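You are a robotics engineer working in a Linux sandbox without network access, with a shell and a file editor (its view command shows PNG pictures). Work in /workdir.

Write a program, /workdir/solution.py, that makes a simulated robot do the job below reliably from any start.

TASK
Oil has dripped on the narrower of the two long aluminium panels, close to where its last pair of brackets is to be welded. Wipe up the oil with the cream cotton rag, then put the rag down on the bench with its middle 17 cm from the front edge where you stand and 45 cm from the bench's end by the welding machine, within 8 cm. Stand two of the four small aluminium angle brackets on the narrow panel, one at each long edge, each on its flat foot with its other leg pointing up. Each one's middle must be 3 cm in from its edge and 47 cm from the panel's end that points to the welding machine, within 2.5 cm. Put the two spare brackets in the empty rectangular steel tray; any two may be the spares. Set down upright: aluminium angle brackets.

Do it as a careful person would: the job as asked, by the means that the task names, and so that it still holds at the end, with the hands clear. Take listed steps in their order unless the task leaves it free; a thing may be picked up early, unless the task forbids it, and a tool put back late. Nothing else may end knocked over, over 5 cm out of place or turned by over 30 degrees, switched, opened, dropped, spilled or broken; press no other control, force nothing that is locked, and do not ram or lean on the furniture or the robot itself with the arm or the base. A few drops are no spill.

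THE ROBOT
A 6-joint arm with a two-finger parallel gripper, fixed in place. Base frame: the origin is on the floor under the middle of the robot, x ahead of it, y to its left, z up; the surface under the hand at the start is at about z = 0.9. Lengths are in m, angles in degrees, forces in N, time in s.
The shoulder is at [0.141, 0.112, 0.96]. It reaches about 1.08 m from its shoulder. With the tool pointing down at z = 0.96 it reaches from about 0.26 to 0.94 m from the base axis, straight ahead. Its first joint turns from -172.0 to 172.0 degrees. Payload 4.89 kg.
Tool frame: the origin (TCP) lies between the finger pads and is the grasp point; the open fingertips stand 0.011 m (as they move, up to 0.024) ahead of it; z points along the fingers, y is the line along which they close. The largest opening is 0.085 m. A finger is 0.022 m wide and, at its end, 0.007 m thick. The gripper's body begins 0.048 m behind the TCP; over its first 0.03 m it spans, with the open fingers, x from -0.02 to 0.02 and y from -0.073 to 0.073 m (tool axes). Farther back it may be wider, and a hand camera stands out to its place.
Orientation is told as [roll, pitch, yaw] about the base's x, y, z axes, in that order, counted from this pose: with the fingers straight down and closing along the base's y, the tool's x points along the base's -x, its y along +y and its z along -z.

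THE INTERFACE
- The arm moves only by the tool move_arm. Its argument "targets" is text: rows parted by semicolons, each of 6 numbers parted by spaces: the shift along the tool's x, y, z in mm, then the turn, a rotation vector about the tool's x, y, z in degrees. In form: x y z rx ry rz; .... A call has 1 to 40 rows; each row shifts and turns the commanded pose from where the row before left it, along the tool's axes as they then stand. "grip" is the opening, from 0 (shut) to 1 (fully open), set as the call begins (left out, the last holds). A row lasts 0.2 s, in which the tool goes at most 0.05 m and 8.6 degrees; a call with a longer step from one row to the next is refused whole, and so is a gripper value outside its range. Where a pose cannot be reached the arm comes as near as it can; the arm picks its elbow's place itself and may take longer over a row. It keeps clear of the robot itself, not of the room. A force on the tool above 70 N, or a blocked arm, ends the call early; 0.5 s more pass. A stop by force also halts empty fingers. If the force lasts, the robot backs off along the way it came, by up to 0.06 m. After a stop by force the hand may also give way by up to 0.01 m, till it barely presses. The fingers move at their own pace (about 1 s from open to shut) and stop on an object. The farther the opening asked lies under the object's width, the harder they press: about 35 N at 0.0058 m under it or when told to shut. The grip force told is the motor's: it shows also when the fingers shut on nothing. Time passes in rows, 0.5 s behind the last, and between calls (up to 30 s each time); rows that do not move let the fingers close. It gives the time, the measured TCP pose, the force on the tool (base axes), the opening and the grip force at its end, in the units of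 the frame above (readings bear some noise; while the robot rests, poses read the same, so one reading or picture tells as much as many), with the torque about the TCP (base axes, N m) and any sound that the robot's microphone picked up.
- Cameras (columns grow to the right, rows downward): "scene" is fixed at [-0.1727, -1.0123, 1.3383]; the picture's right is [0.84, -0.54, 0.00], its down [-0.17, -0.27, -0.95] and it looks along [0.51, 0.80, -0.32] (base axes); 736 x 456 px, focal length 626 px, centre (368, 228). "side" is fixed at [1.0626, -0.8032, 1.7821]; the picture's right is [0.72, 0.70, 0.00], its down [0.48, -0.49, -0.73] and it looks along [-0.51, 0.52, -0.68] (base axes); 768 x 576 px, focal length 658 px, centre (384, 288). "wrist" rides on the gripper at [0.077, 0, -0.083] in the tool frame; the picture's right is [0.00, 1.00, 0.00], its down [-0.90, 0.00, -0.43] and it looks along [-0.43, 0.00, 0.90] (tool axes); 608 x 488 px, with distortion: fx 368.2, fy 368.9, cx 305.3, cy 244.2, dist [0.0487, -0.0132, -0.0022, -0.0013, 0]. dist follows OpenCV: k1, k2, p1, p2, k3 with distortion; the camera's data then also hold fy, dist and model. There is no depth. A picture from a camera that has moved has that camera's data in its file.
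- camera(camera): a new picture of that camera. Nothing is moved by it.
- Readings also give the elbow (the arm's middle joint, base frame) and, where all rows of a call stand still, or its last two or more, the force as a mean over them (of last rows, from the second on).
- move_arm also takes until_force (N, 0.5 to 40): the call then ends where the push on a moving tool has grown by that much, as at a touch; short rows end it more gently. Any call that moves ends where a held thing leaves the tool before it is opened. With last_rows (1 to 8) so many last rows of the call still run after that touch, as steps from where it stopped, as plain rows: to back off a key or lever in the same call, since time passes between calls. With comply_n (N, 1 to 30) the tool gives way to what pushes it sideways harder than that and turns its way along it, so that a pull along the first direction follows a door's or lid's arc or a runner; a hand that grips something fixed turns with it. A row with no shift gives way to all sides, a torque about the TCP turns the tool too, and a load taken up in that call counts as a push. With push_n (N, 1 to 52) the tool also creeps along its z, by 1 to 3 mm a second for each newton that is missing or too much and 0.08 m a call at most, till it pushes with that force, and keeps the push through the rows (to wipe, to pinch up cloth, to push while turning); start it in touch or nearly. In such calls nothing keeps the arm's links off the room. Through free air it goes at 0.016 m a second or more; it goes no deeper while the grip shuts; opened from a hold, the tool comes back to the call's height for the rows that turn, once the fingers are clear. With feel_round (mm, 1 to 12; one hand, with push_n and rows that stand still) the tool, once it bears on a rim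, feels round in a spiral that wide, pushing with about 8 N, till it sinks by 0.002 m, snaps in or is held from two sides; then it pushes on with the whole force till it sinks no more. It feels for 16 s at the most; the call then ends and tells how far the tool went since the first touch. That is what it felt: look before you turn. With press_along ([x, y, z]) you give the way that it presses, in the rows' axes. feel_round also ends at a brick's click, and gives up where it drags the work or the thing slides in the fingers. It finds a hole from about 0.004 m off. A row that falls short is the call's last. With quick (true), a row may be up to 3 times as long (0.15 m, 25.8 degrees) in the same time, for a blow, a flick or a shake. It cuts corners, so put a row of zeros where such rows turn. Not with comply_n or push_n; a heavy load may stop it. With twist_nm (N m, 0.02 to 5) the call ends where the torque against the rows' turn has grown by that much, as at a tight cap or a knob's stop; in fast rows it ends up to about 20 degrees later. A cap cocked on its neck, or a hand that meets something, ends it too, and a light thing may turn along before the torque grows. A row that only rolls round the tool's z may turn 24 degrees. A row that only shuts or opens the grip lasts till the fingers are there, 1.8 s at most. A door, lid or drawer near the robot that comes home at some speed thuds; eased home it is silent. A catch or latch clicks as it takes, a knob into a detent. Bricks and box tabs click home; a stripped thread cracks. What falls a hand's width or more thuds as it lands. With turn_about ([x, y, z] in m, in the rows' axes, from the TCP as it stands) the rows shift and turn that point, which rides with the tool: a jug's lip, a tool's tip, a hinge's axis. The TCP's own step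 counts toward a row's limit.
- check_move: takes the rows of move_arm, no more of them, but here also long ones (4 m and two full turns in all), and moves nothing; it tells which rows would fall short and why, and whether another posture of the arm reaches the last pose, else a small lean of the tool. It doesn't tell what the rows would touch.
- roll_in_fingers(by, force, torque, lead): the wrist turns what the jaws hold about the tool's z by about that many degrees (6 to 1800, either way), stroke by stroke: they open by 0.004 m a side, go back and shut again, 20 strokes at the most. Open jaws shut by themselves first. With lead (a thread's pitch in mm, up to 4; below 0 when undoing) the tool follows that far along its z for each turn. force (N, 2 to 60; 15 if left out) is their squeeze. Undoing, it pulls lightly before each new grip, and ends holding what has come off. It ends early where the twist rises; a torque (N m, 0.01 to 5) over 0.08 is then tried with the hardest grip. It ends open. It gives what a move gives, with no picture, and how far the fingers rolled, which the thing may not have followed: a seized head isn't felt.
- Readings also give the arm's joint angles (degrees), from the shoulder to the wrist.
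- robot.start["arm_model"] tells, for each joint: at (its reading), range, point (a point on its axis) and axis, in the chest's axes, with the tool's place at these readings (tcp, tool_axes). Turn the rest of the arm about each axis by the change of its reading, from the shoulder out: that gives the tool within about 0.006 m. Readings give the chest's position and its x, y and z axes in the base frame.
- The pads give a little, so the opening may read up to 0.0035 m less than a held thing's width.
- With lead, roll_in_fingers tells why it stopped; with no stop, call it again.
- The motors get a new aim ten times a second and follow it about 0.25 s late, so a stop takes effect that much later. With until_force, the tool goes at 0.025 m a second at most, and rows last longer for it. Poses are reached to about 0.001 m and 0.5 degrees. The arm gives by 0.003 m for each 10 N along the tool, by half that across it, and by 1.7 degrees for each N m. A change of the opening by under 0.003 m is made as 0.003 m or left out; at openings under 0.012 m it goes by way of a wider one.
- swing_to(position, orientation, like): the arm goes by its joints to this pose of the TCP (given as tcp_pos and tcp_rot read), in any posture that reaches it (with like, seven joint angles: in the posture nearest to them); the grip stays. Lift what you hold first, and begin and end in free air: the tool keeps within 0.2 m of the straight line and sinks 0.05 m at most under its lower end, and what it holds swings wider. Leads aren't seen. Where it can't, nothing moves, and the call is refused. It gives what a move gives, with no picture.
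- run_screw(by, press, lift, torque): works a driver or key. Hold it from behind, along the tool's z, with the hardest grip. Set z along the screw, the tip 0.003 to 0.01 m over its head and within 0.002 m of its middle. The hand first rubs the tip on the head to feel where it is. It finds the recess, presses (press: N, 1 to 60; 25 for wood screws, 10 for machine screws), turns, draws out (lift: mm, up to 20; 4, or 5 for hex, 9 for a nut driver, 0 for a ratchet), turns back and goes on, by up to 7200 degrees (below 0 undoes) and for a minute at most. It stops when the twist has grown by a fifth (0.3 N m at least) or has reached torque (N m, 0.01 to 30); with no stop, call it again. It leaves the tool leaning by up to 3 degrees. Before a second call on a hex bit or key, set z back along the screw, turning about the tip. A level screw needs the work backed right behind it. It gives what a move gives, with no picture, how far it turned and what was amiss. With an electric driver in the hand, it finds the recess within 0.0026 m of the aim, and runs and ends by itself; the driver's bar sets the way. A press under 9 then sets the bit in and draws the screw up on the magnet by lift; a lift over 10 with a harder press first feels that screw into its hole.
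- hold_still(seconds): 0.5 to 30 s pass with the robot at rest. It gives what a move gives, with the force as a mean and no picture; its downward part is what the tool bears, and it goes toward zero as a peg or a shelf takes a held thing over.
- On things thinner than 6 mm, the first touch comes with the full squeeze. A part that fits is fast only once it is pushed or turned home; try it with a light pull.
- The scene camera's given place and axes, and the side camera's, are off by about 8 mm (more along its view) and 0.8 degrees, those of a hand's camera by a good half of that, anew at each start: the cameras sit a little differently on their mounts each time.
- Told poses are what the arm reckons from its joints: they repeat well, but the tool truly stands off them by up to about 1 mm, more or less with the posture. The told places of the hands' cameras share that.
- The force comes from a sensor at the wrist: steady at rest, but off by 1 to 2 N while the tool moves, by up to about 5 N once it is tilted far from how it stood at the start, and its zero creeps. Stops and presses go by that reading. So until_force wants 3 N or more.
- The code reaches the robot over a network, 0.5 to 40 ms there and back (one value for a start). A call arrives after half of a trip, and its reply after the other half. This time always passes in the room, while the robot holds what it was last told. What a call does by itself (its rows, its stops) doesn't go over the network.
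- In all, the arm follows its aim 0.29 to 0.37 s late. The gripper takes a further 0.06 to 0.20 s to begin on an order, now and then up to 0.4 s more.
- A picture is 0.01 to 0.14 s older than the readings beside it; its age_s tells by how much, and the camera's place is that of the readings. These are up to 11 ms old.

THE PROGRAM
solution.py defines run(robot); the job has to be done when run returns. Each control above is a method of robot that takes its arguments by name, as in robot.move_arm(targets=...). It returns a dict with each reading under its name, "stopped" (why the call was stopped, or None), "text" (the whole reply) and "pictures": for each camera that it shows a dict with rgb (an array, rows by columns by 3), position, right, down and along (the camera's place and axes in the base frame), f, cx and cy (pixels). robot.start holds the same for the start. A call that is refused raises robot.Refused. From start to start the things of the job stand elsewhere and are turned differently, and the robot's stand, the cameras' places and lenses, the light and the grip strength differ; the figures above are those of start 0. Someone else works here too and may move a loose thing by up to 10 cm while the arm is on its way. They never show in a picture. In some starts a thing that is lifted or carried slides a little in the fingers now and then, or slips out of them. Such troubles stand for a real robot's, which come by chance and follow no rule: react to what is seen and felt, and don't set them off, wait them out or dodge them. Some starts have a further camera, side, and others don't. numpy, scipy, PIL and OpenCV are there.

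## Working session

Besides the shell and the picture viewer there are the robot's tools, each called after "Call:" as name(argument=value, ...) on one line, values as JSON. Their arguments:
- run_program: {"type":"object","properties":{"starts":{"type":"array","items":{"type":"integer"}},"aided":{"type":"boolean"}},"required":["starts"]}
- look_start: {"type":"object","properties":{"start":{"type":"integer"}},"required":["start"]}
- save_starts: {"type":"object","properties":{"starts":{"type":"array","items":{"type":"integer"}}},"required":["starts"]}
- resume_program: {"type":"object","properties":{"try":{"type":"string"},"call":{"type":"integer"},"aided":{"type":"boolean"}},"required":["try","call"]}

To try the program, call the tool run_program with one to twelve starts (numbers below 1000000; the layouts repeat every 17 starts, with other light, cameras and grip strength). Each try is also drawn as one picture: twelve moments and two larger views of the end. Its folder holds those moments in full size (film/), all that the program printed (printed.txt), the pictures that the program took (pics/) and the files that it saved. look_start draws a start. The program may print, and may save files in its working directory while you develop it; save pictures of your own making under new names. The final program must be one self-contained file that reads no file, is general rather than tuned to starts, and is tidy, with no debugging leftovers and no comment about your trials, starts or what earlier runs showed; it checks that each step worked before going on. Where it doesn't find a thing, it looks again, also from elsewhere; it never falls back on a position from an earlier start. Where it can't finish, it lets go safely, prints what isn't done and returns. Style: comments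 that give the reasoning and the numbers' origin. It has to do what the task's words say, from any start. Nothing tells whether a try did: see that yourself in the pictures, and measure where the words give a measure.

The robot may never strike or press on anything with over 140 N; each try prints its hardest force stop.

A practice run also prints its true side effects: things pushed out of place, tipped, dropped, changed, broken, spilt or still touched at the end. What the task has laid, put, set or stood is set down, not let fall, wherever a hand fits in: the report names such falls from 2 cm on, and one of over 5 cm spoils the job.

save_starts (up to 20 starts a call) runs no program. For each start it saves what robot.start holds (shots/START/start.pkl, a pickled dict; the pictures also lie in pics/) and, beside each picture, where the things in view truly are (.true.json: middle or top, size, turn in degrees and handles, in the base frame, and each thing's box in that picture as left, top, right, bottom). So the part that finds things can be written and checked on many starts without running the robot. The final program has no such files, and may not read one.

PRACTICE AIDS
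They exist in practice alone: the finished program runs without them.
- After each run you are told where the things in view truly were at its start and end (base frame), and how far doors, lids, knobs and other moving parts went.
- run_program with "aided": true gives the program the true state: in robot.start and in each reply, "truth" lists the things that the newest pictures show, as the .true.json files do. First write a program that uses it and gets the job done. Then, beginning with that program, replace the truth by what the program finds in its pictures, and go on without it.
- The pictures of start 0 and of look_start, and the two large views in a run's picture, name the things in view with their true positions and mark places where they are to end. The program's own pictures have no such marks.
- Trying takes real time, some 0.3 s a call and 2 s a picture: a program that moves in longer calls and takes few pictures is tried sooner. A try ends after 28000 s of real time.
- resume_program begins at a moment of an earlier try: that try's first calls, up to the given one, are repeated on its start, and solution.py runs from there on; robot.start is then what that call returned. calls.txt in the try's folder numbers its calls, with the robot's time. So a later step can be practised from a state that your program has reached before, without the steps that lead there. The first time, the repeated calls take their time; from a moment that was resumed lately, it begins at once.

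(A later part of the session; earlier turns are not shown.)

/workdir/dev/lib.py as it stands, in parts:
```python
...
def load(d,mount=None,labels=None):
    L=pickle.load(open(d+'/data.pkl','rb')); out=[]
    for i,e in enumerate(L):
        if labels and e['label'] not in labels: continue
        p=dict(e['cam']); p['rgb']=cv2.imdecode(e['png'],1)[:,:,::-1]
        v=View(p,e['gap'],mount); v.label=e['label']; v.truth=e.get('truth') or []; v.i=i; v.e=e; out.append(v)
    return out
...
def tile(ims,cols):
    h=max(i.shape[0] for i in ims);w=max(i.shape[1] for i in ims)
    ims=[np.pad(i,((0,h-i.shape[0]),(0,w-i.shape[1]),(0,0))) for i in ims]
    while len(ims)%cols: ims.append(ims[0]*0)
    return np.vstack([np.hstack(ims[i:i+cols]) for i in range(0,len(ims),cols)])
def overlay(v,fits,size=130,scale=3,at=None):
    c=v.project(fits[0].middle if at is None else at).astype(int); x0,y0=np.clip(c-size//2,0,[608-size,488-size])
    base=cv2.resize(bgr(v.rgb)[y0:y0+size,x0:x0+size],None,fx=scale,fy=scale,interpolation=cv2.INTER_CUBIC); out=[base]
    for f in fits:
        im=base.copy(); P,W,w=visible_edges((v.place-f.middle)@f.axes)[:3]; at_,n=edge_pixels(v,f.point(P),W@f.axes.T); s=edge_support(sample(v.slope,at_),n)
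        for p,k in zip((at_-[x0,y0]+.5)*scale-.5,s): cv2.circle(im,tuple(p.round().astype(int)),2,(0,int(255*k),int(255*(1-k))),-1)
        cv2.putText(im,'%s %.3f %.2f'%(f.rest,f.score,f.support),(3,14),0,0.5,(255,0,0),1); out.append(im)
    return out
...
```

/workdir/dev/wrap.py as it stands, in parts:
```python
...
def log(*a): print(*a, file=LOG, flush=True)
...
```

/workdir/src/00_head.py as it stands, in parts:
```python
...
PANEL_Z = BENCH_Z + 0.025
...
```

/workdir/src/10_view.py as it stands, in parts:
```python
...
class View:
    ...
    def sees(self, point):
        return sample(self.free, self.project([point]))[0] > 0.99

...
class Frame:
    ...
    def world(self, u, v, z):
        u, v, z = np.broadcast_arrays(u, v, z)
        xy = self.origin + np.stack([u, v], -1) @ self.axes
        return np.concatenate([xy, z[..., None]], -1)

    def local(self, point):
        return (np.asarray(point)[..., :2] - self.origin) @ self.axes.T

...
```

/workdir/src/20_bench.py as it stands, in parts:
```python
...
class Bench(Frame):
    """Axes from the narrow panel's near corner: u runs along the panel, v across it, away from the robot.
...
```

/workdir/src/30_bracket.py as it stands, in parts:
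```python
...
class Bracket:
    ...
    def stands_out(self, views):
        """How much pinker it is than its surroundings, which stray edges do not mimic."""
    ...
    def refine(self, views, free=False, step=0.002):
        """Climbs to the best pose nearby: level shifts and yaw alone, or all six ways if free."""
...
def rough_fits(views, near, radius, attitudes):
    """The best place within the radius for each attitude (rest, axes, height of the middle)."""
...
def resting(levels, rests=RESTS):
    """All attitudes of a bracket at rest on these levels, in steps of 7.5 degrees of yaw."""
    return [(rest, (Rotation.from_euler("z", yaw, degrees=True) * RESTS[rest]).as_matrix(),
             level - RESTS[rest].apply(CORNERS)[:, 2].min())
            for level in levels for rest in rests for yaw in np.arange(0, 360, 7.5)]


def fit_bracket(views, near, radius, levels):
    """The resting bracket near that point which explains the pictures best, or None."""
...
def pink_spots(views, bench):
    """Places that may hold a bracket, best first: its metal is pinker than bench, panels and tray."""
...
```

```bash
cd /workdir; cat dev/wrap.py dev/lib.py dev/show.py dev/x_norag.py; sed -n '300,$p' runs/009_start15/log.txt | grep -v MOVE | grep -v PIC; ls runs/009_start15 runs/009_start15/film
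```

```text
# ======== development wrapper
import pickle, time, traceback
_run = run
LOG = open('log.txt', 'w'); DATA = []
def log(*a): print(*a, file=LOG, flush=True)
class Spy:
    def __init__(s, robot): s.r = robot; s.start = robot.start; s.Refused = robot.Refused; s.gap = robot.start['finger_gap']; s.n = 0; s.truth = robot.start.get('truth'); s.last = robot.start
    def check_move(s, **k): s.n += 1; return s.r.check_move(**k)
    def move_arm(s, **k):
        t0 = time.time(); r = s.r.move_arm(**k); s.n += 1; s.gap = r['finger_gap']; s.last = r
        log(s.n, 'MOVE', k['targets'].count(';') + 1, {a: round(b, 2) for a, b in k.items() if a != 'targets'}, 't', r['time'], 'real %.1f' % (time.time() - t0), r['tcp_pos'], r['tcp_rot'], 'F', r['contact_force'], 'gap', r['finger_gap'], r['grip_force'], r['stopped'] or '', r.get('sound') or '')
        return r
    def camera(s, **k):
        r = s.r.camera(**k); s.n += 1; p = r['pictures']['wrist']; s.truth = r.get('truth')
        label = [f.name for f in traceback.extract_stack()][-3]
        log(s.n, 'PIC', len(DATA), label)
        DATA.append(dict(label=label, n=s.n, cam={k: v for k, v in p.items() if k != 'rgb'}, png=cv2.imencode('.png', p['rgb'][:, :, ::-1])[1], truth=s.truth, gap=s.gap, p=np.array(s.last['tcp_pos'])))
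        return r
def _desc(job, b):
    out = '%s uv %s z %.3f face %.0f sup %.2f con %.3f' % (b.rest, job.bench.local(b.middle).round(3), b.middle[2], b.facing, b.support, b.contrast)
    T = [t for t in (job.robot.truth or []) if 'bracket' in t['name']]
    if T:
        t = min(T, key=lambda t: np.linalg.norm(t['centre'] - b.middle))
        out += ' | truth tilt %s yaw %s (%.0f) err %s' % (t['tilt'], t['yaw'], direction(b.axes[:, 0]), (1000 * (b.middle - t['centre'])).round(1))
    return out
def _wrap(name, after):
    f = getattr(Job, name)
    def g(self, *a, **k):
        log('>>', name)
        try: r = f(self, *a, **k)
        except Mishap as m: log('!!', name, m); raise
        log('<<', name, after(self, r)); return r
    setattr(Job, name, g)
_wrap('inspect', lambda j, b: _desc(j, b))
_wrap('survey', lambda j, r: ''.join('\n     ' + _desc(j, b) for b in j.brackets) + '\n     tray %s' % (j.tray and (j.tray.origin.round(3), round(j.tray.yaw)),))
_wrap('measure_bench', lambda j, r: (r, j.mount is not None and ((j.mount[:3] * 1000).round(1), np.degrees(j.mount[3:]).round(2)), j.bench and vars(j.bench)))
_wrap('look_for_oil', lambda j, o: (4 * len(o), len(o) and (o.min(0), o.max(0))))
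_wrap('look_for_rag', lambda j, r: j.rag and [j.bench.local(x).round(3) for x in j.rag])
for _n in ('choose_grip', 'grasp', 'stand_up', 'carry', 'wipe', 'take_rag', 'tray_spot'): _wrap(_n, lambda j, r: str(r[2:] if isinstance(r, tuple) else r)[:40])
def run(robot):
    t0 = time.time()
    try: globals().get('experiment', _run)(Spy(robot))
    finally:
        pickle.dump(DATA, open('data.pkl', 'wb')); print('real %.0f' % (time.time() - t0))
import glob,pickle,cv2,numpy as np,sys,time
exec(''.join(open(f).read() for f in sorted(glob.glob('/workdir/src/*.py'))))
DIRS=sorted(glob.glob('/workdir/runs/00[67]_start*'),key=lambda d:int(d.split('start')[-1]))
def load(d,mount=None,labels=None):
    L=pickle.load(open(d+'/data.pkl','rb')); out=[]
    for i,e in enumerate(L):
        if labels and e['label'] not in labels: continue
        p=dict(e['cam']); p['rgb']=cv2.imdecode(e['png'],1)[:,:,::-1]
        v=View(p,e['gap'],mount); v.label=e['label']; v.truth=e.get('truth') or []; v.i=i; v.e=e; out.append(v)
    return out
def true_frame(d):
    s=int(d.split('start')[-1])%17
    import json
    for f in glob.glob(f'/workdir/shots/{s}/pics/*.true.json'):
        for t in json.load(open(f))['things']:
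            if 'narrow' in t['name']:
                A=np.array([[1,1],[1,-1]])/2**.5
                return Frame(np.array(t['centre'][:2])-1.5*A[0]-0.0755*A[1],A)
def bgr(x): return np.nan_to_num(x)[...,::-1].clip(0,255).astype(np.uint8).copy()
def tile(ims,cols):
    h=max(i.shape[0] for i in ims);w=max(i.shape[1] for i in ims)
    ims=[np.pad(i,((0,h-i.shape[0]),(0,w-i.shape[1]),(0,0))) for i in ims]
    while len(ims)%cols: ims.append(ims[0]*0)
    return np.vstack([np.hstack(ims[i:i+cols]) for i in range(0,len(ims),cols)])
def overlay(v,fits,size=130,scale=3,at=None):
    c=v.project(fits[0].middle if at is None else at).astype(int); x0,y0=np.clip(c-size//2,0,[608-size,488-size])
    base=cv2.resize(bgr(v.rgb)[y0:y0+size,x0:x0+size],None,fx=scale,fy=scale,interpolation=cv2.INTER_CUBIC); out=[base]
    for f in fits:
        im=base.copy(); P,W,w=visible_edges((v.place-f.middle)@f.axes)[:3]; at_,n=edge_pixels(v,f.point(P),W@f.axes.T); s=edge_support(sample(v.slope,at_),n)
        for p,k in zip((at_-[x0,y0]+.5)*scale-.5,s): cv2.circle(im,tuple(p.round().astype(int)),2,(0,int(255*k),int(255*(1-k))),-1)
        cv2.putText(im,'%s %.3f %.2f'%(f.rest,f.score,f.support),(3,14),0,0.5,(255,0,0),1); out.append(im)
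    return out
def truth_axes(t):
    return (Rotation.from_euler('z',t['yaw'],degrees=True)*RESTS[{0:'upright',82:'on its leg',130:'heel up'}[t['tilt']]]).as_matrix()
import sys,pickle,cv2,numpy as np
out,cols,w=sys.argv[1],int(sys.argv[2]),int(sys.argv[3]); ims=[]
for spec in sys.argv[4:]:
    d,sel=spec.split(':'); L=pickle.load(open(d+'/data.pkl','rb'))
    for i,e in enumerate(L):
        if str(i) in sel.split(',') or e['label'] in sel.split(','):
            im=cv2.imdecode(e['png'],1); im=cv2.resize(im,(w,int(w*488/608)),interpolation=cv2.INTER_AREA)
            cv2.putText(im,f"{d.split('start')[-1]}:{i} {e['label']}",(5,15),0,0.5,(0,0,255),1); ims.append(im)
while len(ims)%cols: ims.append(ims[0]*0)
cv2.imwrite(out,np.vstack([np.hstack(ims[i:i+cols]) for i in range(0,len(ims),cols)]))

def experiment(robot):
    job = Job(robot)
    job.measure_bench()
    job.set_out_brackets()
    print("left", [len(x) for x in job.still_to_do()], len(job.brackets))
<< grasp True
>> carry
!! carry the spot is not free
>> survey
<< survey 
     upright uv [ 0.165 -0.405] z 0.913 face 180 sup 0.70 con 0.045 | truth tilt 0 yaw -135.0 (90) err [-522.9   92.8  -24.5]
     upright uv [ 0.809 -0.192] z 0.916 face 5 sup 0.68 con 0.027 | truth tilt 0 yaw -85.0 (-85) err [ 0.2 -0.7 -0.5]
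     upright uv [ 0.759 -0.233] z 0.916 face -174 sup 0.64 con 0.029 | truth tilt 0 yaw 96.0 (96) err [ 0.7 -0.4 -0.5]
     upright uv [0.47  0.031] z 0.939 face -45 sup 0.65 con 0.015 | truth tilt 0 yaw -135.0 (-135) err [ 0.4 -0.   0.5]
     tray (array([0.782, 0.14 ]), 5)
>> inspect
!! inspect a bracket is not where it was
>> survey
>> inspect
<< inspect upright uv [0.472 0.118] z 0.939 face -46 sup 0.64 con 0.017 | truth tilt 0 yaw -136.0 (-136) err [ 0.7 -0.1  0.5]
<< survey 
     upright uv [ 0.809 -0.192] z 0.916 face 5 sup 0.68 con 0.027 | truth tilt 0 yaw -85.0 (-85) err [ 0.2 -0.7 -0.5]
     upright uv [ 0.759 -0.233] z 0.916 face -174 sup 0.64 con 0.029 | truth tilt 0 yaw 96.0 (96) err [ 0.7 -0.4 -0.5]
     upright uv [0.47  0.031] z 0.939 face -45 sup 0.65 con 0.015 | truth tilt 0 yaw -135.0 (-135) err [ 0.4 -0.   0.5]
     upright uv [0.472 0.118] z 0.939 face -46 sup 0.64 con 0.017 | truth tilt 0 yaw -136.0 (-136) err [ 0.7 -0.1  0.5]
     tray (array([0.782, 0.14 ]), 5)
runs/009_start15:
calls.txt
data.pkl
film
film.png
log.txt
pics
printed.txt
solution.py

runs/009_start15/film:
00_0s.png
01_25s.png
02_45s.png
03_72s.png
04_103s.png
05_132s.png
06_158s.png
07_202s.png
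08_253s.png
09_321s.png
10_377s.png
11_454s.png
```

```bash
cd /workdir; python dev/show.py /tmp/a.jpg 3 608 runs/009_start15:45,48,49,52,59,26; grep -v MOVE runs/009_start2/log.txt | grep -v PIC | grep -v '^>>' | cut -c1-220;  grep -v MOVE runs/009_start13/log.txt | grep -v PIC | grep -v '^>>' | cut -c1-220
```

```text
<< measure_bench (True, (array([-7.3, -1.1,  1.4]), array([-0.2 , -0.37, -0.25])), {'origin': array([ 0.38153393, -0.56437319]), 'axes': array([[ 0.70710678,  0.70710678],
       [ 0.70710678, -0.70710678]]), 'width': np.float64(0.14726481521129609), 'front': np.float64(-0.35743093264102926), 'end': np.float64(-0.5682867154435521)})
<< look_for_oil (3448, (array([0.298, 0.038]), array([0.362, 0.104])))
<< look_for_rag [array([ 0.086, -0.191]), array([ 0.083, -0.188])]
<< take_rag None
<< wipe None
<< look_for_oil (0, 0)
<< look_for_rag [array([-0.125, -0.185]), array([-0.136, -0.149])]
<< survey 
     upright uv [ 0.564 -0.129] z 0.913 face -45 sup 0.77 con 0.036 | truth tilt 0 yaw -135.0 (-135) err [-0.1  0.5  0.5]
     upright uv [ 0.323 -0.264] z 0.913 face -71 sup 0.76 con 0.047 | truth tilt 0 yaw -160.0 (-161) err [0.7 1.9 0.5]
     upright uv [ 0.436 -0.16 ] z 0.913 face -65 sup 0.76 con 0.033 | truth tilt 0 yaw -155.0 (-155) err [ 0.3 -0.3  0.5]
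     upright uv [ 0.552 -0.21 ] z 0.913 face 138 sup 0.76 con 0.034 | truth tilt 0 yaw 48.0 (48) err [0.  1.2 0.5]
     tray (array([0.734, 0.147]), 95)
<< inspect upright uv [ 0.563 -0.128] z 0.913 face -45 sup 0.82 con 0.034 | truth tilt 0 yaw -135.0 (-135) err [ 0.1 -0.6  0.5]
<< choose_grip (0.006, 0.027999999999999997)
<< grasp True
<< inspect upright uv [0.471 0.119] z 0.939 face -46 sup 0.67 con 0.017 | truth tilt 0 yaw -135.0 (-136) err [ 0.2 -0.7  0.5]
<< carry <<run_path>.Bracket object at 0x7f51d469
<< inspect upright uv [ 0.434 -0.16 ] z 0.913 face -65 sup 0.83 con 0.032 | truth tilt 0 yaw -155.0 (-155) err [-0.5 -1.2  0.5]
<< choose_grip (0.006, 0.027999999999999997)
<< grasp True
<< inspect upright uv [0.47  0.031] z 0.939 face -45 sup 0.68 con 0.017 | truth tilt 0 yaw -135.0 (-135) err [ 0.8 -1.   0.5]
<< carry <<run_path>.Bracket object at 0x7f51d44c
<< tray_spot ()
<< inspect upright uv [ 0.55  -0.209] z 0.913 face 139 sup 0.66 con 0.033 | truth tilt 0 yaw 48.0 (49) err [-0.5 -0.8  0.5]
<< choose_grip (0.006, 0.027999999999999997)
<< grasp True
<< inspect upright uv [ 0.775 -0.277] z 0.916 face 95 sup 0.65 con 0.024 | truth tilt 0 yaw 5.0 (5) err [-0.3 -0.8 -0.5]
<< carry <<run_path>.Bracket object at 0x7f51d467
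<< tray_spot ()
<< inspect upright uv [ 0.321 -0.263] z 0.913 face -70 sup 0.82 con 0.035 | truth tilt 0 yaw -160.0 (-160) err [-0.2 -0.5  0.5]
<< choose_grip (0.006, 0.027999999999999997)
<< grasp True
<< inspect upright uv [ 0.729 -0.224] z 0.916 face -85 sup 0.73 con 0.027 | truth tilt 0 yaw -175.0 (-175) err [ 0.2 -1.6 -0.5]
<< carry <<run_path>.Bracket object at 0x7f51d44c
<< survey 
     upright uv [ 0.775 -0.277] z 0.916 face 95 sup 0.65 con 0.024 | truth tilt 0 yaw 5.0 (5) err [-0.3 -0.8 -0.5]
     upright uv [ 0.729 -0.224] z 0.916 face -85 sup 0.73 con 0.027 | truth tilt 0 yaw -175.0 (-175) err [ 0.2 -1.6 -0.5]
     upright uv [0.47  0.031] z 0.939 face -45 sup 0.68 con 0.017 | truth tilt 0 yaw -135.0 (-135) err [ 0.8 -1.   0.5]
     upright uv [0.471 0.119] z 0.939 face -46 sup 0.67 con 0.017 | truth tilt 0 yaw -135.0 (-136) err [ 0.2 -0.7  0.5]
     tray (array([0.734, 0.147]), 95)
<< measure_bench (True, (array([-1.7, -1.2,  0.5]), array([ 0.12, -0.62,  0.02])), {'origin': array([ 0.38024036, -0.49419573]), 'axes': array([[ 0.70710678,  0.70710678],
       [ 0.70710678, -0.70710678]]), 'width': np.float64(0.14735627380013472), 'front': np.float64(-0.3578932785093783), 'end': np.float64(-0.5689949770790264)})
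<< look_for_oil (3516, (array([0.298, 0.04 ]), array([0.364, 0.106])))
<< look_for_rag [array([ 0.081, -0.185]), array([ 0.083, -0.186])]
<< take_rag None
<< wipe None
<< look_for_oil (0, 0)
<< look_for_rag [array([-0.141, -0.189]), array([-0.145, -0.174])]
<< survey 
     upright uv [ 0.529 -0.167] z 0.913 face -45 sup 0.83 con 0.039 | truth tilt 0 yaw -135.0 (-135) err [0.2 1.7 0.5]
     upright uv [ 0.398 -0.185] z 0.913 face -65 sup 0.77 con 0.036 | truth tilt 0 yaw -155.0 (-155) err [0.2 1.  0.5]
     upright uv [ 0.476 -0.338] z 0.913 face 13 sup 0.71 con 0.041 | truth tilt 0 yaw -76.0 (-77) err [0.  1.3 0.5]
     upright uv [ 0.333 -0.203] z 0.913 face -123 sup 0.70 con 0.031 | truth tilt 0 yaw 148.0 (147) err [0.7 1.8 0.5]
     tray (array([0.792, 0.098]), 21)
<< inspect upright uv [ 0.528 -0.166] z 0.913 face -45 sup 0.84 con 0.037 | truth tilt 0 yaw -135.0 (-135) err [0.5 0.8 0.5]
<< choose_grip (0.006, 0.027999999999999997)
<< grasp True
<< inspect upright uv [0.471 0.117] z 0.939 face -44 sup 0.62 con 0.019 | truth tilt 0 yaw -135.0 (-134) err [0.2 1.1 0.5]
<< carry <<run_path>.Bracket object at 0x7f6112b8
<< inspect upright uv [ 0.397 -0.184] z 0.913 face -65 sup 0.81 con 0.035 | truth tilt 0 yaw -155.0 (-155) err [ 0.3 -0.5  0.5]
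<< choose_grip (0.006, 0.027999999999999997)
<< grasp True
<< inspect upright uv [0.47  0.031] z 0.939 face -45 sup 0.61 con 0.020 | truth tilt 0 yaw -135.0 (-135) err [1.  1.3 0.5]
<< carry <<run_path>.Bracket object at 0x7f61129d
<< tray_spot ()
<< inspect upright uv [ 0.475 -0.337] z 0.913 face 14 sup 0.77 con 0.028 | truth tilt 0 yaw -76.0 (-76) err [-0.3 -0.6  0.5]
<< choose_grip (0.006, 0.027999999999999997)
<< grasp True
<< inspect upright uv [ 0.74  -0.112] z 0.916 face 21 sup 0.63 con 0.024 | truth tilt 0 yaw -69.0 (-69) err [-0.  -0.  -0.5]
<< carry <<run_path>.Bracket object at 0x7f61129d
<< tray_spot ()
<< inspect upright uv [ 0.33  -0.202] z 0.913 face -124 sup 0.62 con 0.032 | truth tilt 0 yaw 148.0 (146) err [-1.1 -0.8  0.5]
<< choose_grip (0.006, 0.027999999999999997)
<< grasp True
<< inspect upright uv [ 0.681 -0.14 ] z 0.916 face -158 sup 0.62 con 0.026 | truth tilt 0 yaw 111.0 (112) err [-0.   0.1 -0.5]
<< carry <<run_path>.Bracket object at 0x7f61129d
<< survey 
     upright uv [ 0.74  -0.112] z 0.916 face 21 sup 0.63 con 0.024 | truth tilt 0 yaw -69.0 (-69) err [-0.  -0.  -0.5]
     upright uv [ 0.681 -0.14 ] z 0.916 face -158 sup 0.62 con 0.026 | truth tilt 0 yaw 111.0 (112) err [-0.   0.1 -0.5]
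     upright uv [0.47  0.031] z 0.939 face -45 sup 0.61 con 0.020 | truth tilt 0 yaw -135.0 (-135) err [1.  1.3 0.5]
     upright uv [0.471 0.117] z 0.939 face -44 sup 0.62 con 0.019 | truth tilt 0 yaw -135.0 (-134) err [0.2 1.1 0.5]
     tray (array([0.792, 0.095]), 21)
```

View /tmp/a.jpg

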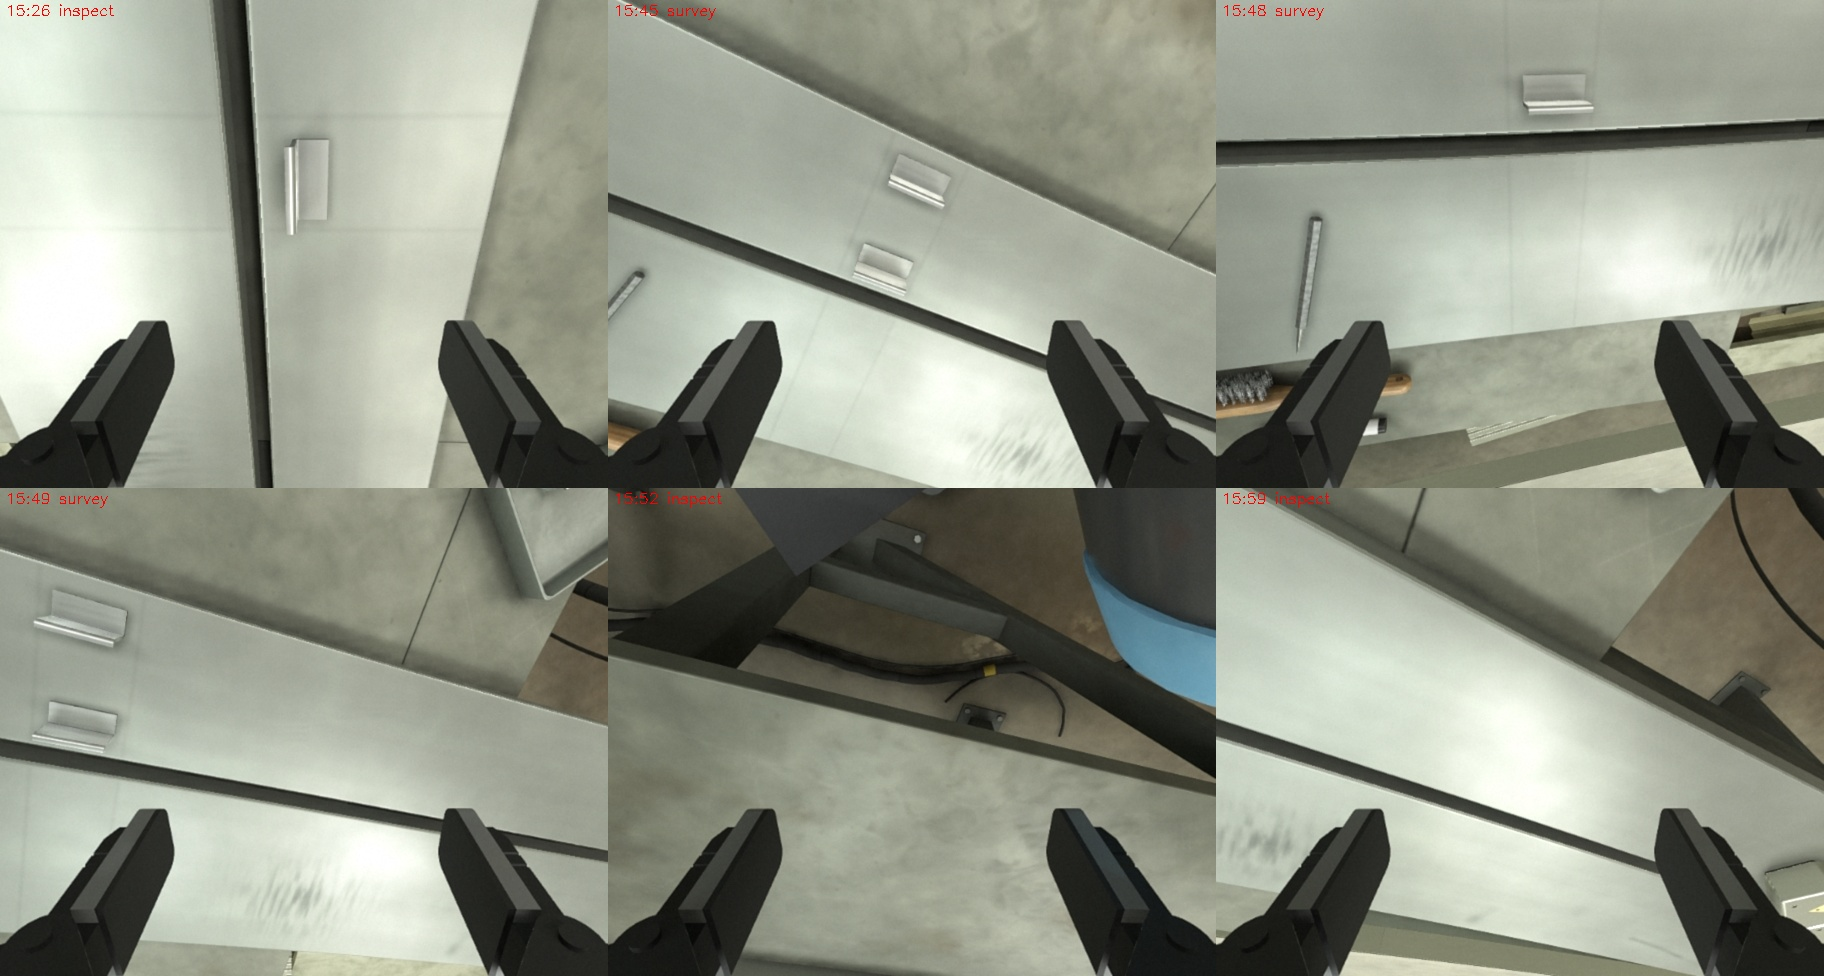

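```bash
cd /workdir; cat >> dev/lib.py <<'EOF'
def context(d):
    "mount and bench as the run found them"
    import re
    txt=open(d+'/log.txt').read(); m=re.search(r"<< measure_bench (.*?\}\))",txt,re.S).group(1)
    ok,(sh,ro),b=eval(m,{'array':np.array,'np':np})
    return np.r_[sh/1000,np.radians(ro)],Bench(b['origin'],b['axes'],b['width'],b['front'],b['end'])
EOF
cat > dev/t_sv.py <<'EOF'
exec(open('/workdir/dev/lib.py').read())
d='/workdir/runs/009_start15'; mount,bench=context(d); V=load(d,mount)
for sel in (range(41,46),range(54,59),range(63,68)):
    views=[V[i] for i in sel]; print('---')
    for k,s in enumerate(pink_spots(views,bench)[:30]):
        seeing=[v for v in views if v.sees(s)]
        f=seeing and fit_bracket(seeing,s,0.018,[s[2]-0.012])
        print(k,bench.local(s).round(3),round(s[2],3),len(seeing),f and (f.rest,bench.local(f.middle).round(3),round(f.support,2),round(f.contrast,3)))
EOF
python dev/t_sv.py
```

```text
---
0 [ 0.767 -0.237] 0.912 2 ('upright', array([ 0.761, -0.234]), np.float64(0.61), np.float32(0.02))
1 [ 0.812 -0.192] 0.912 1 ('upright', array([ 0.811, -0.193]), np.float64(0.76), np.float32(0.029))
2 [0.926 0.012] 0.912 1 None
3 [0.761 0.012] 0.912 1 None
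4 [0.269 0.012] 0.912 1 None
5 [0.548 0.012] 0.912 1 None
6 [0.476 0.123] 0.937 1 None
7 [0.476 0.033] 0.937 1 ('upright', array([0.47, 0.03]), np.float64(0.68), np.float32(0.016))
8 [0.587 0.222] 0.937 1 None
9 [0.224 0.012] 0.912 2 None
10 [0.503 0.012] 0.912 2 None
11 [0.326 0.012] 0.912 2 None
12 [0.128 0.012] 0.912 2 None
13 [-0.07  -0.222] 0.912 1 None
14 [0.056 0.012] 0.912 1 None
15 [0.629 0.012] 0.912 3 None
16 [ 0.896 -0.243] 0.912 1 None
17 [ 0.701 -0.24 ] 0.912 2 None
18 [ 0.755 -0.045] 0.912 2 None
19 [ 0.932 -0.162] 0.912 1 None
20 [0.299 0.18 ] 0.937 1 None
21 [-0.115 -0.108] 0.912 1 None
22 [ 0.845 -0.054] 0.912 1 None
23 [ 0.023 -0.282] 0.912 1 None
24 [-0.019 -0.24 ] 0.912 1 None
25 [ 0.824 -0.135] 0.912 1 None
26 [0.572 0.129] 0.937 1 None
27 [ 0.794 -0.336] 0.912 1 None
28 [ 0.461 -0.165] 0.912 2 None
29 [ 0.668 -0.342] 0.912 1 None
---
0 [ 0.767 -0.237] 0.912 2 ('upright', array([ 0.76 , -0.234]), np.float64(0.6), np.float32(0.022))
1 [ 0.815 -0.195] 0.912 1 ('upright', array([ 0.811, -0.192]), np.float64(0.79), np.float32(0.03))
2 [0.914 0.012] 0.912 1 None
3 [0.587 0.222] 0.937 1 None
4 [0.761 0.012] 0.912 1 None
5 [0.272 0.012] 0.912 1 None
6 [0.548 0.012] 0.912 1 None
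7 [0.476 0.123] 0.937 1 None
8 [0.842 0.03 ] 0.937 1 ('upright', array([0.825, 0.012]), np.float64(0.45), np.float32(0.03))
9 [0.221 0.012] 0.912 2 None
10 [0.476 0.033] 0.937 1 ('upright', array([0.47, 0.03]), np.float64(0.69), np.float32(0.016))
11 [0.5   0.012] 0.912 2 None
12 [0.32  0.012] 0.912 2 None
13 [0.626 0.012] 0.912 3 None
14 [ 0.896 -0.243] 0.912 1 None
15 [0.095 0.012] 0.912 1 None
16 [0.128 0.012] 0.912 2 None
17 [-0.067 -0.219] 0.912 1 None
18 [0.374 0.012] 0.912 3 None
19 [0.047 0.012] 0.912 1 None
20 [ 0.701 -0.24 ] 0.912 2 None
21 [-0.115 -0.111] 0.912 1 None
22 [0.299 0.18 ] 0.937 1 None
23 [ 0.752 -0.045] 0.912 3 None
24 [-0.019 -0.24 ] 0.912 1 None
25 [ 0.794 -0.336] 0.912 1 None
26 [0.572 0.129] 0.937 1 None
27 [-0.004 -0.324] 0.912 1 None
28 [ 0.929 -0.165] 0.912 1 None
29 [ 0.794 -0.042] 0.912 1 None
---
0 [ 0.767 -0.237] 0.912 2 ('upright', array([ 0.76 , -0.234]), np.float64(0.61), np.float32(0.024))
1 [ 0.815 -0.195] 0.912 1 ('upright', array([ 0.811, -0.192]), np.float64(0.77), np.float32(0.03))
2 [0.917 0.012] 0.912 1 None
3 [0.761 0.012] 0.912 1 None
4 [0.548 0.012] 0.912 1 None
5 [0.272 0.012] 0.912 1 None
6 [0.476 0.123] 0.937 1 None
7 [0.476 0.033] 0.937 1 ('upright', array([0.469, 0.03 ]), np.float64(0.68), np.float32(0.016))
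8 [0.221 0.012] 0.912 2 None
9 [0.32  0.012] 0.912 2 None
10 [0.5   0.012] 0.912 2 None
11 [0.842 0.03 ] 0.937 1 ('upright', array([0.826, 0.012]), np.float64(0.45), np.float32(0.027))
12 [0.134 0.012] 0.912 2 None
13 [0.626 0.012] 0.912 3 None
14 [0.059 0.012] 0.912 1 None
15 [-0.067 -0.219] 0.912 1 None
16 [ 0.89  -0.249] 0.912 1 None
17 [-0.115 -0.111] 0.912 1 None
18 [ 0.701 -0.243] 0.912 2 None
19 [-0.016 -0.228] 0.912 1 None
20 [0.584 0.222] 0.937 1 None
21 [ 0.929 -0.162] 0.912 1 None
22 [ 0.752 -0.045] 0.912 2 None
23 [0.296 0.18 ] 0.937 1 None
24 [ 0.845 -0.054] 0.912 1 None
25 [ 0.419 -0.387] 0.912 1 None
26 [0.575 0.129] 0.937 1 None
27 [ 0.794 -0.042] 0.912 1 None
28 [ 0.827 -0.138] 0.912 1 None
29 [ 0.797 -0.336] 0.912 1 None
```

```bash
cd /workdir; cat > dev/t_sv2.py <<'EOF'
exec(open('/workdir/dev/lib.py').read())
d='/workdir/runs/009_start15'; mount,bench=context(d); V=load(d,mount)
ims=[]
for sel in ([45],[58],[45,48,49]):
    views=[V[i] for i in sel]; s=bench.world(0.476,0.123,0.937)
    fits=rough_fits(views,s,0.018,resting([PANEL_Z]))[:8]
    for f in fits: f.refine(views); f.contrast=f.stands_out(views); print(sel,f.rest,bench.local(f.middle).round(3),round(f.facing),'%.3f %.2f %.3f'%(f.score,f.support,f.contrast))
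    fits.sort(key=lambda f:-f.score)
    ims+=overlay(views[0],fits[:3])
cv2.imwrite('/tmp/a.jpg',tile(ims,4))
EOF
python dev/t_sv2.py
```

```text
[45] upright [0.473 0.132] 135 0.070 0.46 0.015
[45] upright [0.473 0.135] 135 0.074 0.48 0.014
[45] on its leg [0.472 0.12 ] 136 0.078 0.53 0.015
[45] on its leg [0.473 0.15 ] -45 0.098 0.60 -0.010
[45] upright [0.472 0.118] -45 0.087 0.58 0.015
[45] heel up [0.471 0.124] -45 0.074 0.52 0.014
[45] on its leg [0.472 0.12 ] 136 0.078 0.53 0.015
[45] upright [0.473 0.135] 135 0.075 0.48 0.014
[58] upright [0.473 0.147] 134 0.082 0.50 -0.006
[58] upright [0.473 0.136] 135 0.076 0.49 0.015
[58] on its leg [0.472 0.12 ] 136 0.082 0.54 0.015
[58] upright [0.472 0.118] -45 0.088 0.58 0.014
[58] on its leg [0.473 0.15 ] -46 0.100 0.60 -0.009
[58] on its leg [0.472 0.12 ] 136 0.081 0.54 0.015
[58] heel up [0.472 0.124] -45 0.073 0.51 0.014
[58] upright [0.473 0.139] 137 0.078 0.49 0.014
[45, 48, 49] upright [0.472 0.118] -45 0.234 0.54 0.014
[45, 48, 49] upright [0.473 0.132] 135 0.216 0.47 0.011
[45, 48, 49] upright [0.472 0.135] 135 0.222 0.48 0.009
[45, 48, 49] on its leg [0.472 0.12 ] 135 0.182 0.46 0.014
[45, 48, 49] upright [0.472 0.135] 135 0.221 0.48 0.009
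[45, 48, 49] upright [0.472 0.118] -45 0.234 0.54 0.014
[45, 48, 49] on its leg [0.472 0.115] 135 0.161 0.43 0.013
[45, 48, 49] on its leg [0.472 0.119] 135 0.182 0.46 0.014
```

View /tmp/a.jpg

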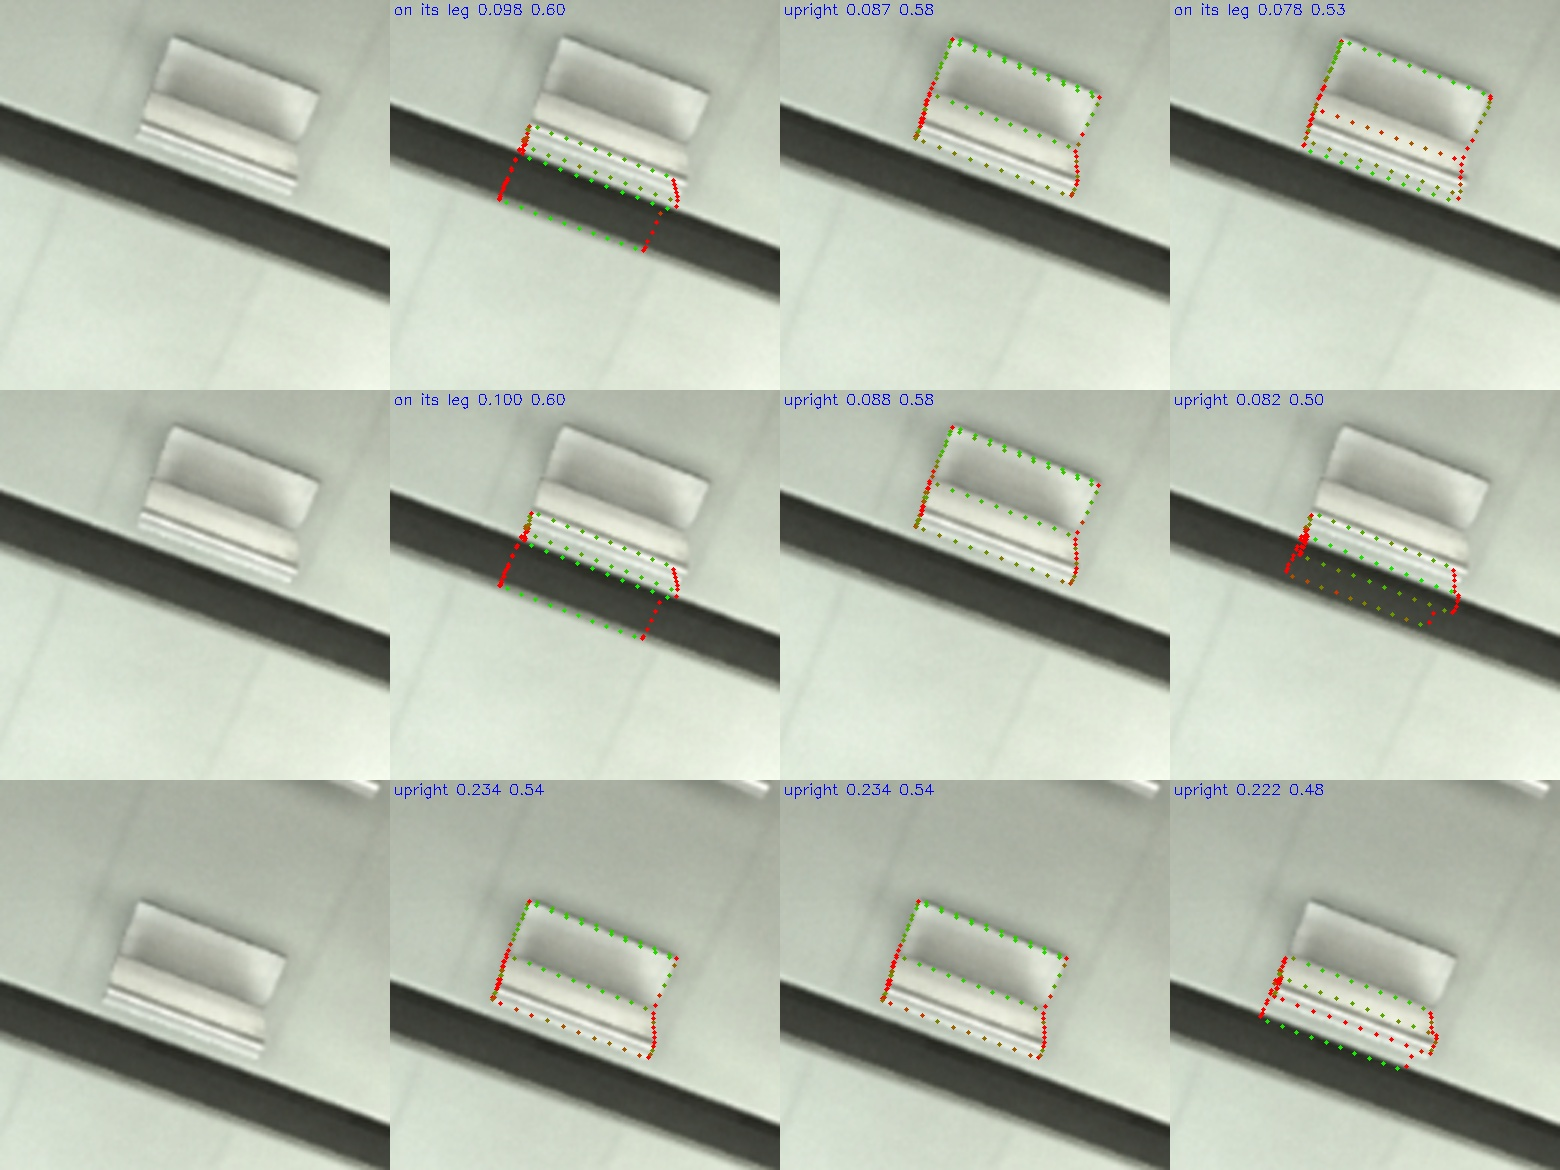

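```bash
cd /workdir; cat dev/t_fit.py; cat dev/t_things.py | head -50; python - <<'EOF'
import pickle,collections,glob
for d in sorted(glob.glob('runs/00[6-9]_*')):
    try: L=pickle.load(open(d+'/data.pkl','rb'))
    except Exception as e: print(d,e); continue
    print(d,dict(collections.Counter(e['label'] for e in L)))
print([t for t in L[-1]['truth'] if 'bracket' in t['name']][0])
EOF
```

```text
from lib import *
M=pickle.load(open('mounts.pkl','rb'))
def truth_axes(t):
    return (Rotation.from_euler('z',t['yaw'],degrees=True)*RESTS[{0:'upright',82:'on its leg',130:'heel up'}[t['tilt']]]).as_matrix()
import collections; S=collections.defaultdict(list); rng=np.random.default_rng(0)
for d in DIRS:
    V=load(d,M[d][1]); errs=[]
    for v in V:
        if v.label not in sys.argv[1].split(','): continue
        for t in v.truth:
            if 'bracket' not in t['name'] or t['tilt'] not in (0,82,130): continue
            c=np.array(t['centre'])
            if not all(v.sees(c+o) for o in [[0,0,0],[.02,0,0],[-.02,0,0],[0,.02,0],[0,-.02,0]]): continue
            if v.label in('hover','near') and np.linalg.norm((c-v.e['p'])[:2])>0.03: continue
            lv=0.925 if c[2]>0.93 else 0.903 if c[2]>0.915 else 0.9
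            t0=time.time(); F=fit_bracket([v],c+rng.uniform(-.012,.012,3),0.021,[lv]); f=F[0]; t0=time.time()-t0
            ang=np.degrees(Rotation.from_matrix(f.axes@truth_axes(t).T).magnitude()); e=(f.middle-c)*1000
            alt=max([g.score for g in F if np.trace(g.axes@f.axes.T)<2.8] or [0])
            S[v.label].append((ang,np.linalg.norm(e),f.support,f.score/max(alt,1e-3),t0))
            if ang>10 or f.support<0.35 or t['tilt']: print(d[-7:],v.i,v.label,t['tilt'],f.rest,'ang %.0f'%ang,e.round(1),'sc %.3f alt %.3f sup %.2f'%(f.score,alt,f.support))
            if ang<10: errs.append(e@v.e['R'])
    print(d[-7:],'mean err tool axes',np.mean(errs,0).round(1),np.std(errs,0).round(1))
for k,x in S.items():
    x=np.array(x); print(k,len(x),'bad',(x[:,0]>10).sum(),np.percentile(x,[0,5,50,95],axis=0).round(2).T.tolist())
from lib import *
import json
M=pickle.load(open('mounts.pkl','rb')); ims=[]
def jv(f,gap=0.085):
    p=json.load(open(f[:-4]+'.json')); p['rgb']=cv2.imread(f)[...,::-1]; return View(p,gap)
def tb(d):
    T=true_frame(d); return Bench(T.origin,T.axes,0.148,-0.357,-0.57)
for d in DIRS:
    b=tb(d); V=load(d,M[d][1]); L=lambda *l:[v for v in V if v.label in l]
    print(d[-7:],end=' ')
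    tr=[t for v in V[:12] for t in v.truth if 'tray' in t['name']][0]
    t0=time.time(); t=find_tray(L('strip'),b); t0=time.time()-t0
    if t: print((1000*(t.origin-tr.get('centre',tr.get('top'))[:2])).round(0),round((t.yaw-tr['yaw']+90)%180-90),'%.1fs'%t0,end=' ')
    find_tray(L('rag','panel','end'),b)
    o=find_oil(L('panel'),b); print('oil',len(o)*4,o.min(0).round(3),o.max(0).round(3),end=' ')
    print('rag',[b.local(x).round(3) for x in find_rag(L('rag'),b)],b.local(find_rag(V[:12],b)[0]).round(3),find_rag(L('strip')[1:]+L('panel')[1:],b))
b=tb('start0')
print([b.local(x).round(3) for x in find_rag([jv('../runs/005_start0/pics/056_wrist.png',0.05)],b)])
for f,g in [('004_start0/pics/030',0),('005_start0/pics/048',0),('005_start0/pics/050',0),('005_start0/pics/059',.085),('005_start0/pics/061',.085),('005_start0/pics/063',.085)]:
    o=find_oil([jv('../runs/%s_wrist.png'%f,g)],b); print(f,len(o)*4,len(o) and (o.min(0),o.max(0)))
runs/006_start1 {'arc': 4, 'end': 2, 'rag': 1, 'panel': 2, 'strip': 3, 'hover': 4, 'near': 4, 'held': 8, 'placed': 4, 'check': 4}
runs/006_start6 {'arc': 4, 'end': 2, 'rag': 1, 'panel': 2, 'strip': 3, 'hover': 4, 'near': 4, 'held': 8, 'placed': 4, 'check': 4}
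runs/006_start8 {'arc': 4, 'end': 2, 'rag': 1, 'panel': 2, 'strip': 3, 'hover': 4, 'near': 4, 'held': 7, 'placed': 3, 'check': 3, 'slip': 1}
runs/007_start10 {'arc': 4, 'end': 2, 'rag': 1, 'panel': 2, 'strip': 3, 'hover': 4, 'near': 4, 'held': 7, 'slip': 1, 'placed': 3, 'check': 3}
runs/007_start11 {'arc': 4, 'end': 2, 'rag': 1, 'panel': 2, 'strip': 3, 'hover': 4, 'near': 4, 'held': 8, 'placed': 4, 'check': 4}
runs/007_start12 {'arc': 4, 'end': 2, 'rag': 1, 'panel': 2, 'strip': 3, 'hover': 4, 'near': 4, 'held': 8, 'placed': 4, 'check': 4}
runs/007_start13 {'arc': 4, 'end': 2, 'rag': 1, 'panel': 2, 'strip': 3, 'hover': 4, 'near': 4, 'held': 8, 'placed': 3, 'check': 3, 'slip': 1}
runs/007_start14 {'arc': 4, 'end': 2, 'rag': 1, 'panel': 2, 'strip': 3, 'hover': 4, 'near': 4, 'held': 8, 'slip': 1, 'placed': 3, 'check': 3}
runs/007_start15 {'arc': 4, 'end': 2, 'rag': 1, 'panel': 2, 'strip': 3, 'hover': 4, 'near': 4, 'held': 8, 'placed': 4, 'check': 4}
runs/007_start2 {'arc': 4, 'end': 2, 'rag': 1, 'panel': 2, 'strip': 3, 'hover': 4, 'near': 4, 'held': 8, 'slip': 3, 'placed': 1, 'check': 1}
runs/007_start3 {'arc': 4, 'end': 2, 'rag': 1, 'panel': 2, 'strip': 3, 'hover': 4, 'near': 4, 'held': 8, 'placed': 3, 'check': 3, 'slip': 1}
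runs/007_start4 {'arc': 4, 'end': 2, 'rag': 1, 'panel': 2, 'strip': 3, 'hover': 4, 'near': 4, 'held': 8, 'placed': 4, 'check': 4}
runs/007_start5 {'arc': 4, 'end': 2, 'rag': 1, 'panel': 2, 'strip': 3, 'hover': 4, 'near': 4, 'held': 8, 'placed': 4, 'check': 4}
runs/007_start7 {'arc': 4, 'end': 2, 'rag': 1, 'panel': 2, 'strip': 3, 'hover': 4, 'near': 4, 'held': 8, 'placed': 3, 'check': 3, 'slip': 1}
runs/007_start9 {'arc': 4, 'end': 2, 'rag': 1, 'panel': 2, 'strip': 3, 'hover': 4, 'near': 4, 'held': 8, 'placed': 4, 'check': 4}
runs/008_start12 [Errno 2] No such file or directory: 'runs/008_start12/data.pkl'
runs/009_start13 {'measure_bench': 12, 'look_for_oil': 4, 'look_for_rag': 3, 'survey': 10, 'inspect': 16, 'tray_spot': 2}
runs/009_start15 {'measure_bench': 12, 'look_for_oil': 4, 'look_for_rag': 2, 'survey': 48, 'inspect': 30, 'tray_spot': 2}
runs/009_start2 {'measure_bench': 12, 'look_for_oil': 4, 'look_for_rag': 2, 'survey': 16, 'inspect': 16, 'tray_spot': 2}
{'name': 'aluminium bracket', 'centre': [0.798, -0.315, 0.938], 'size': [0.05, 0.025, 0.027], 'yaw': -135.0, 'tilt': 0, 'foot_top_z': [0.925, 0.952]}
```

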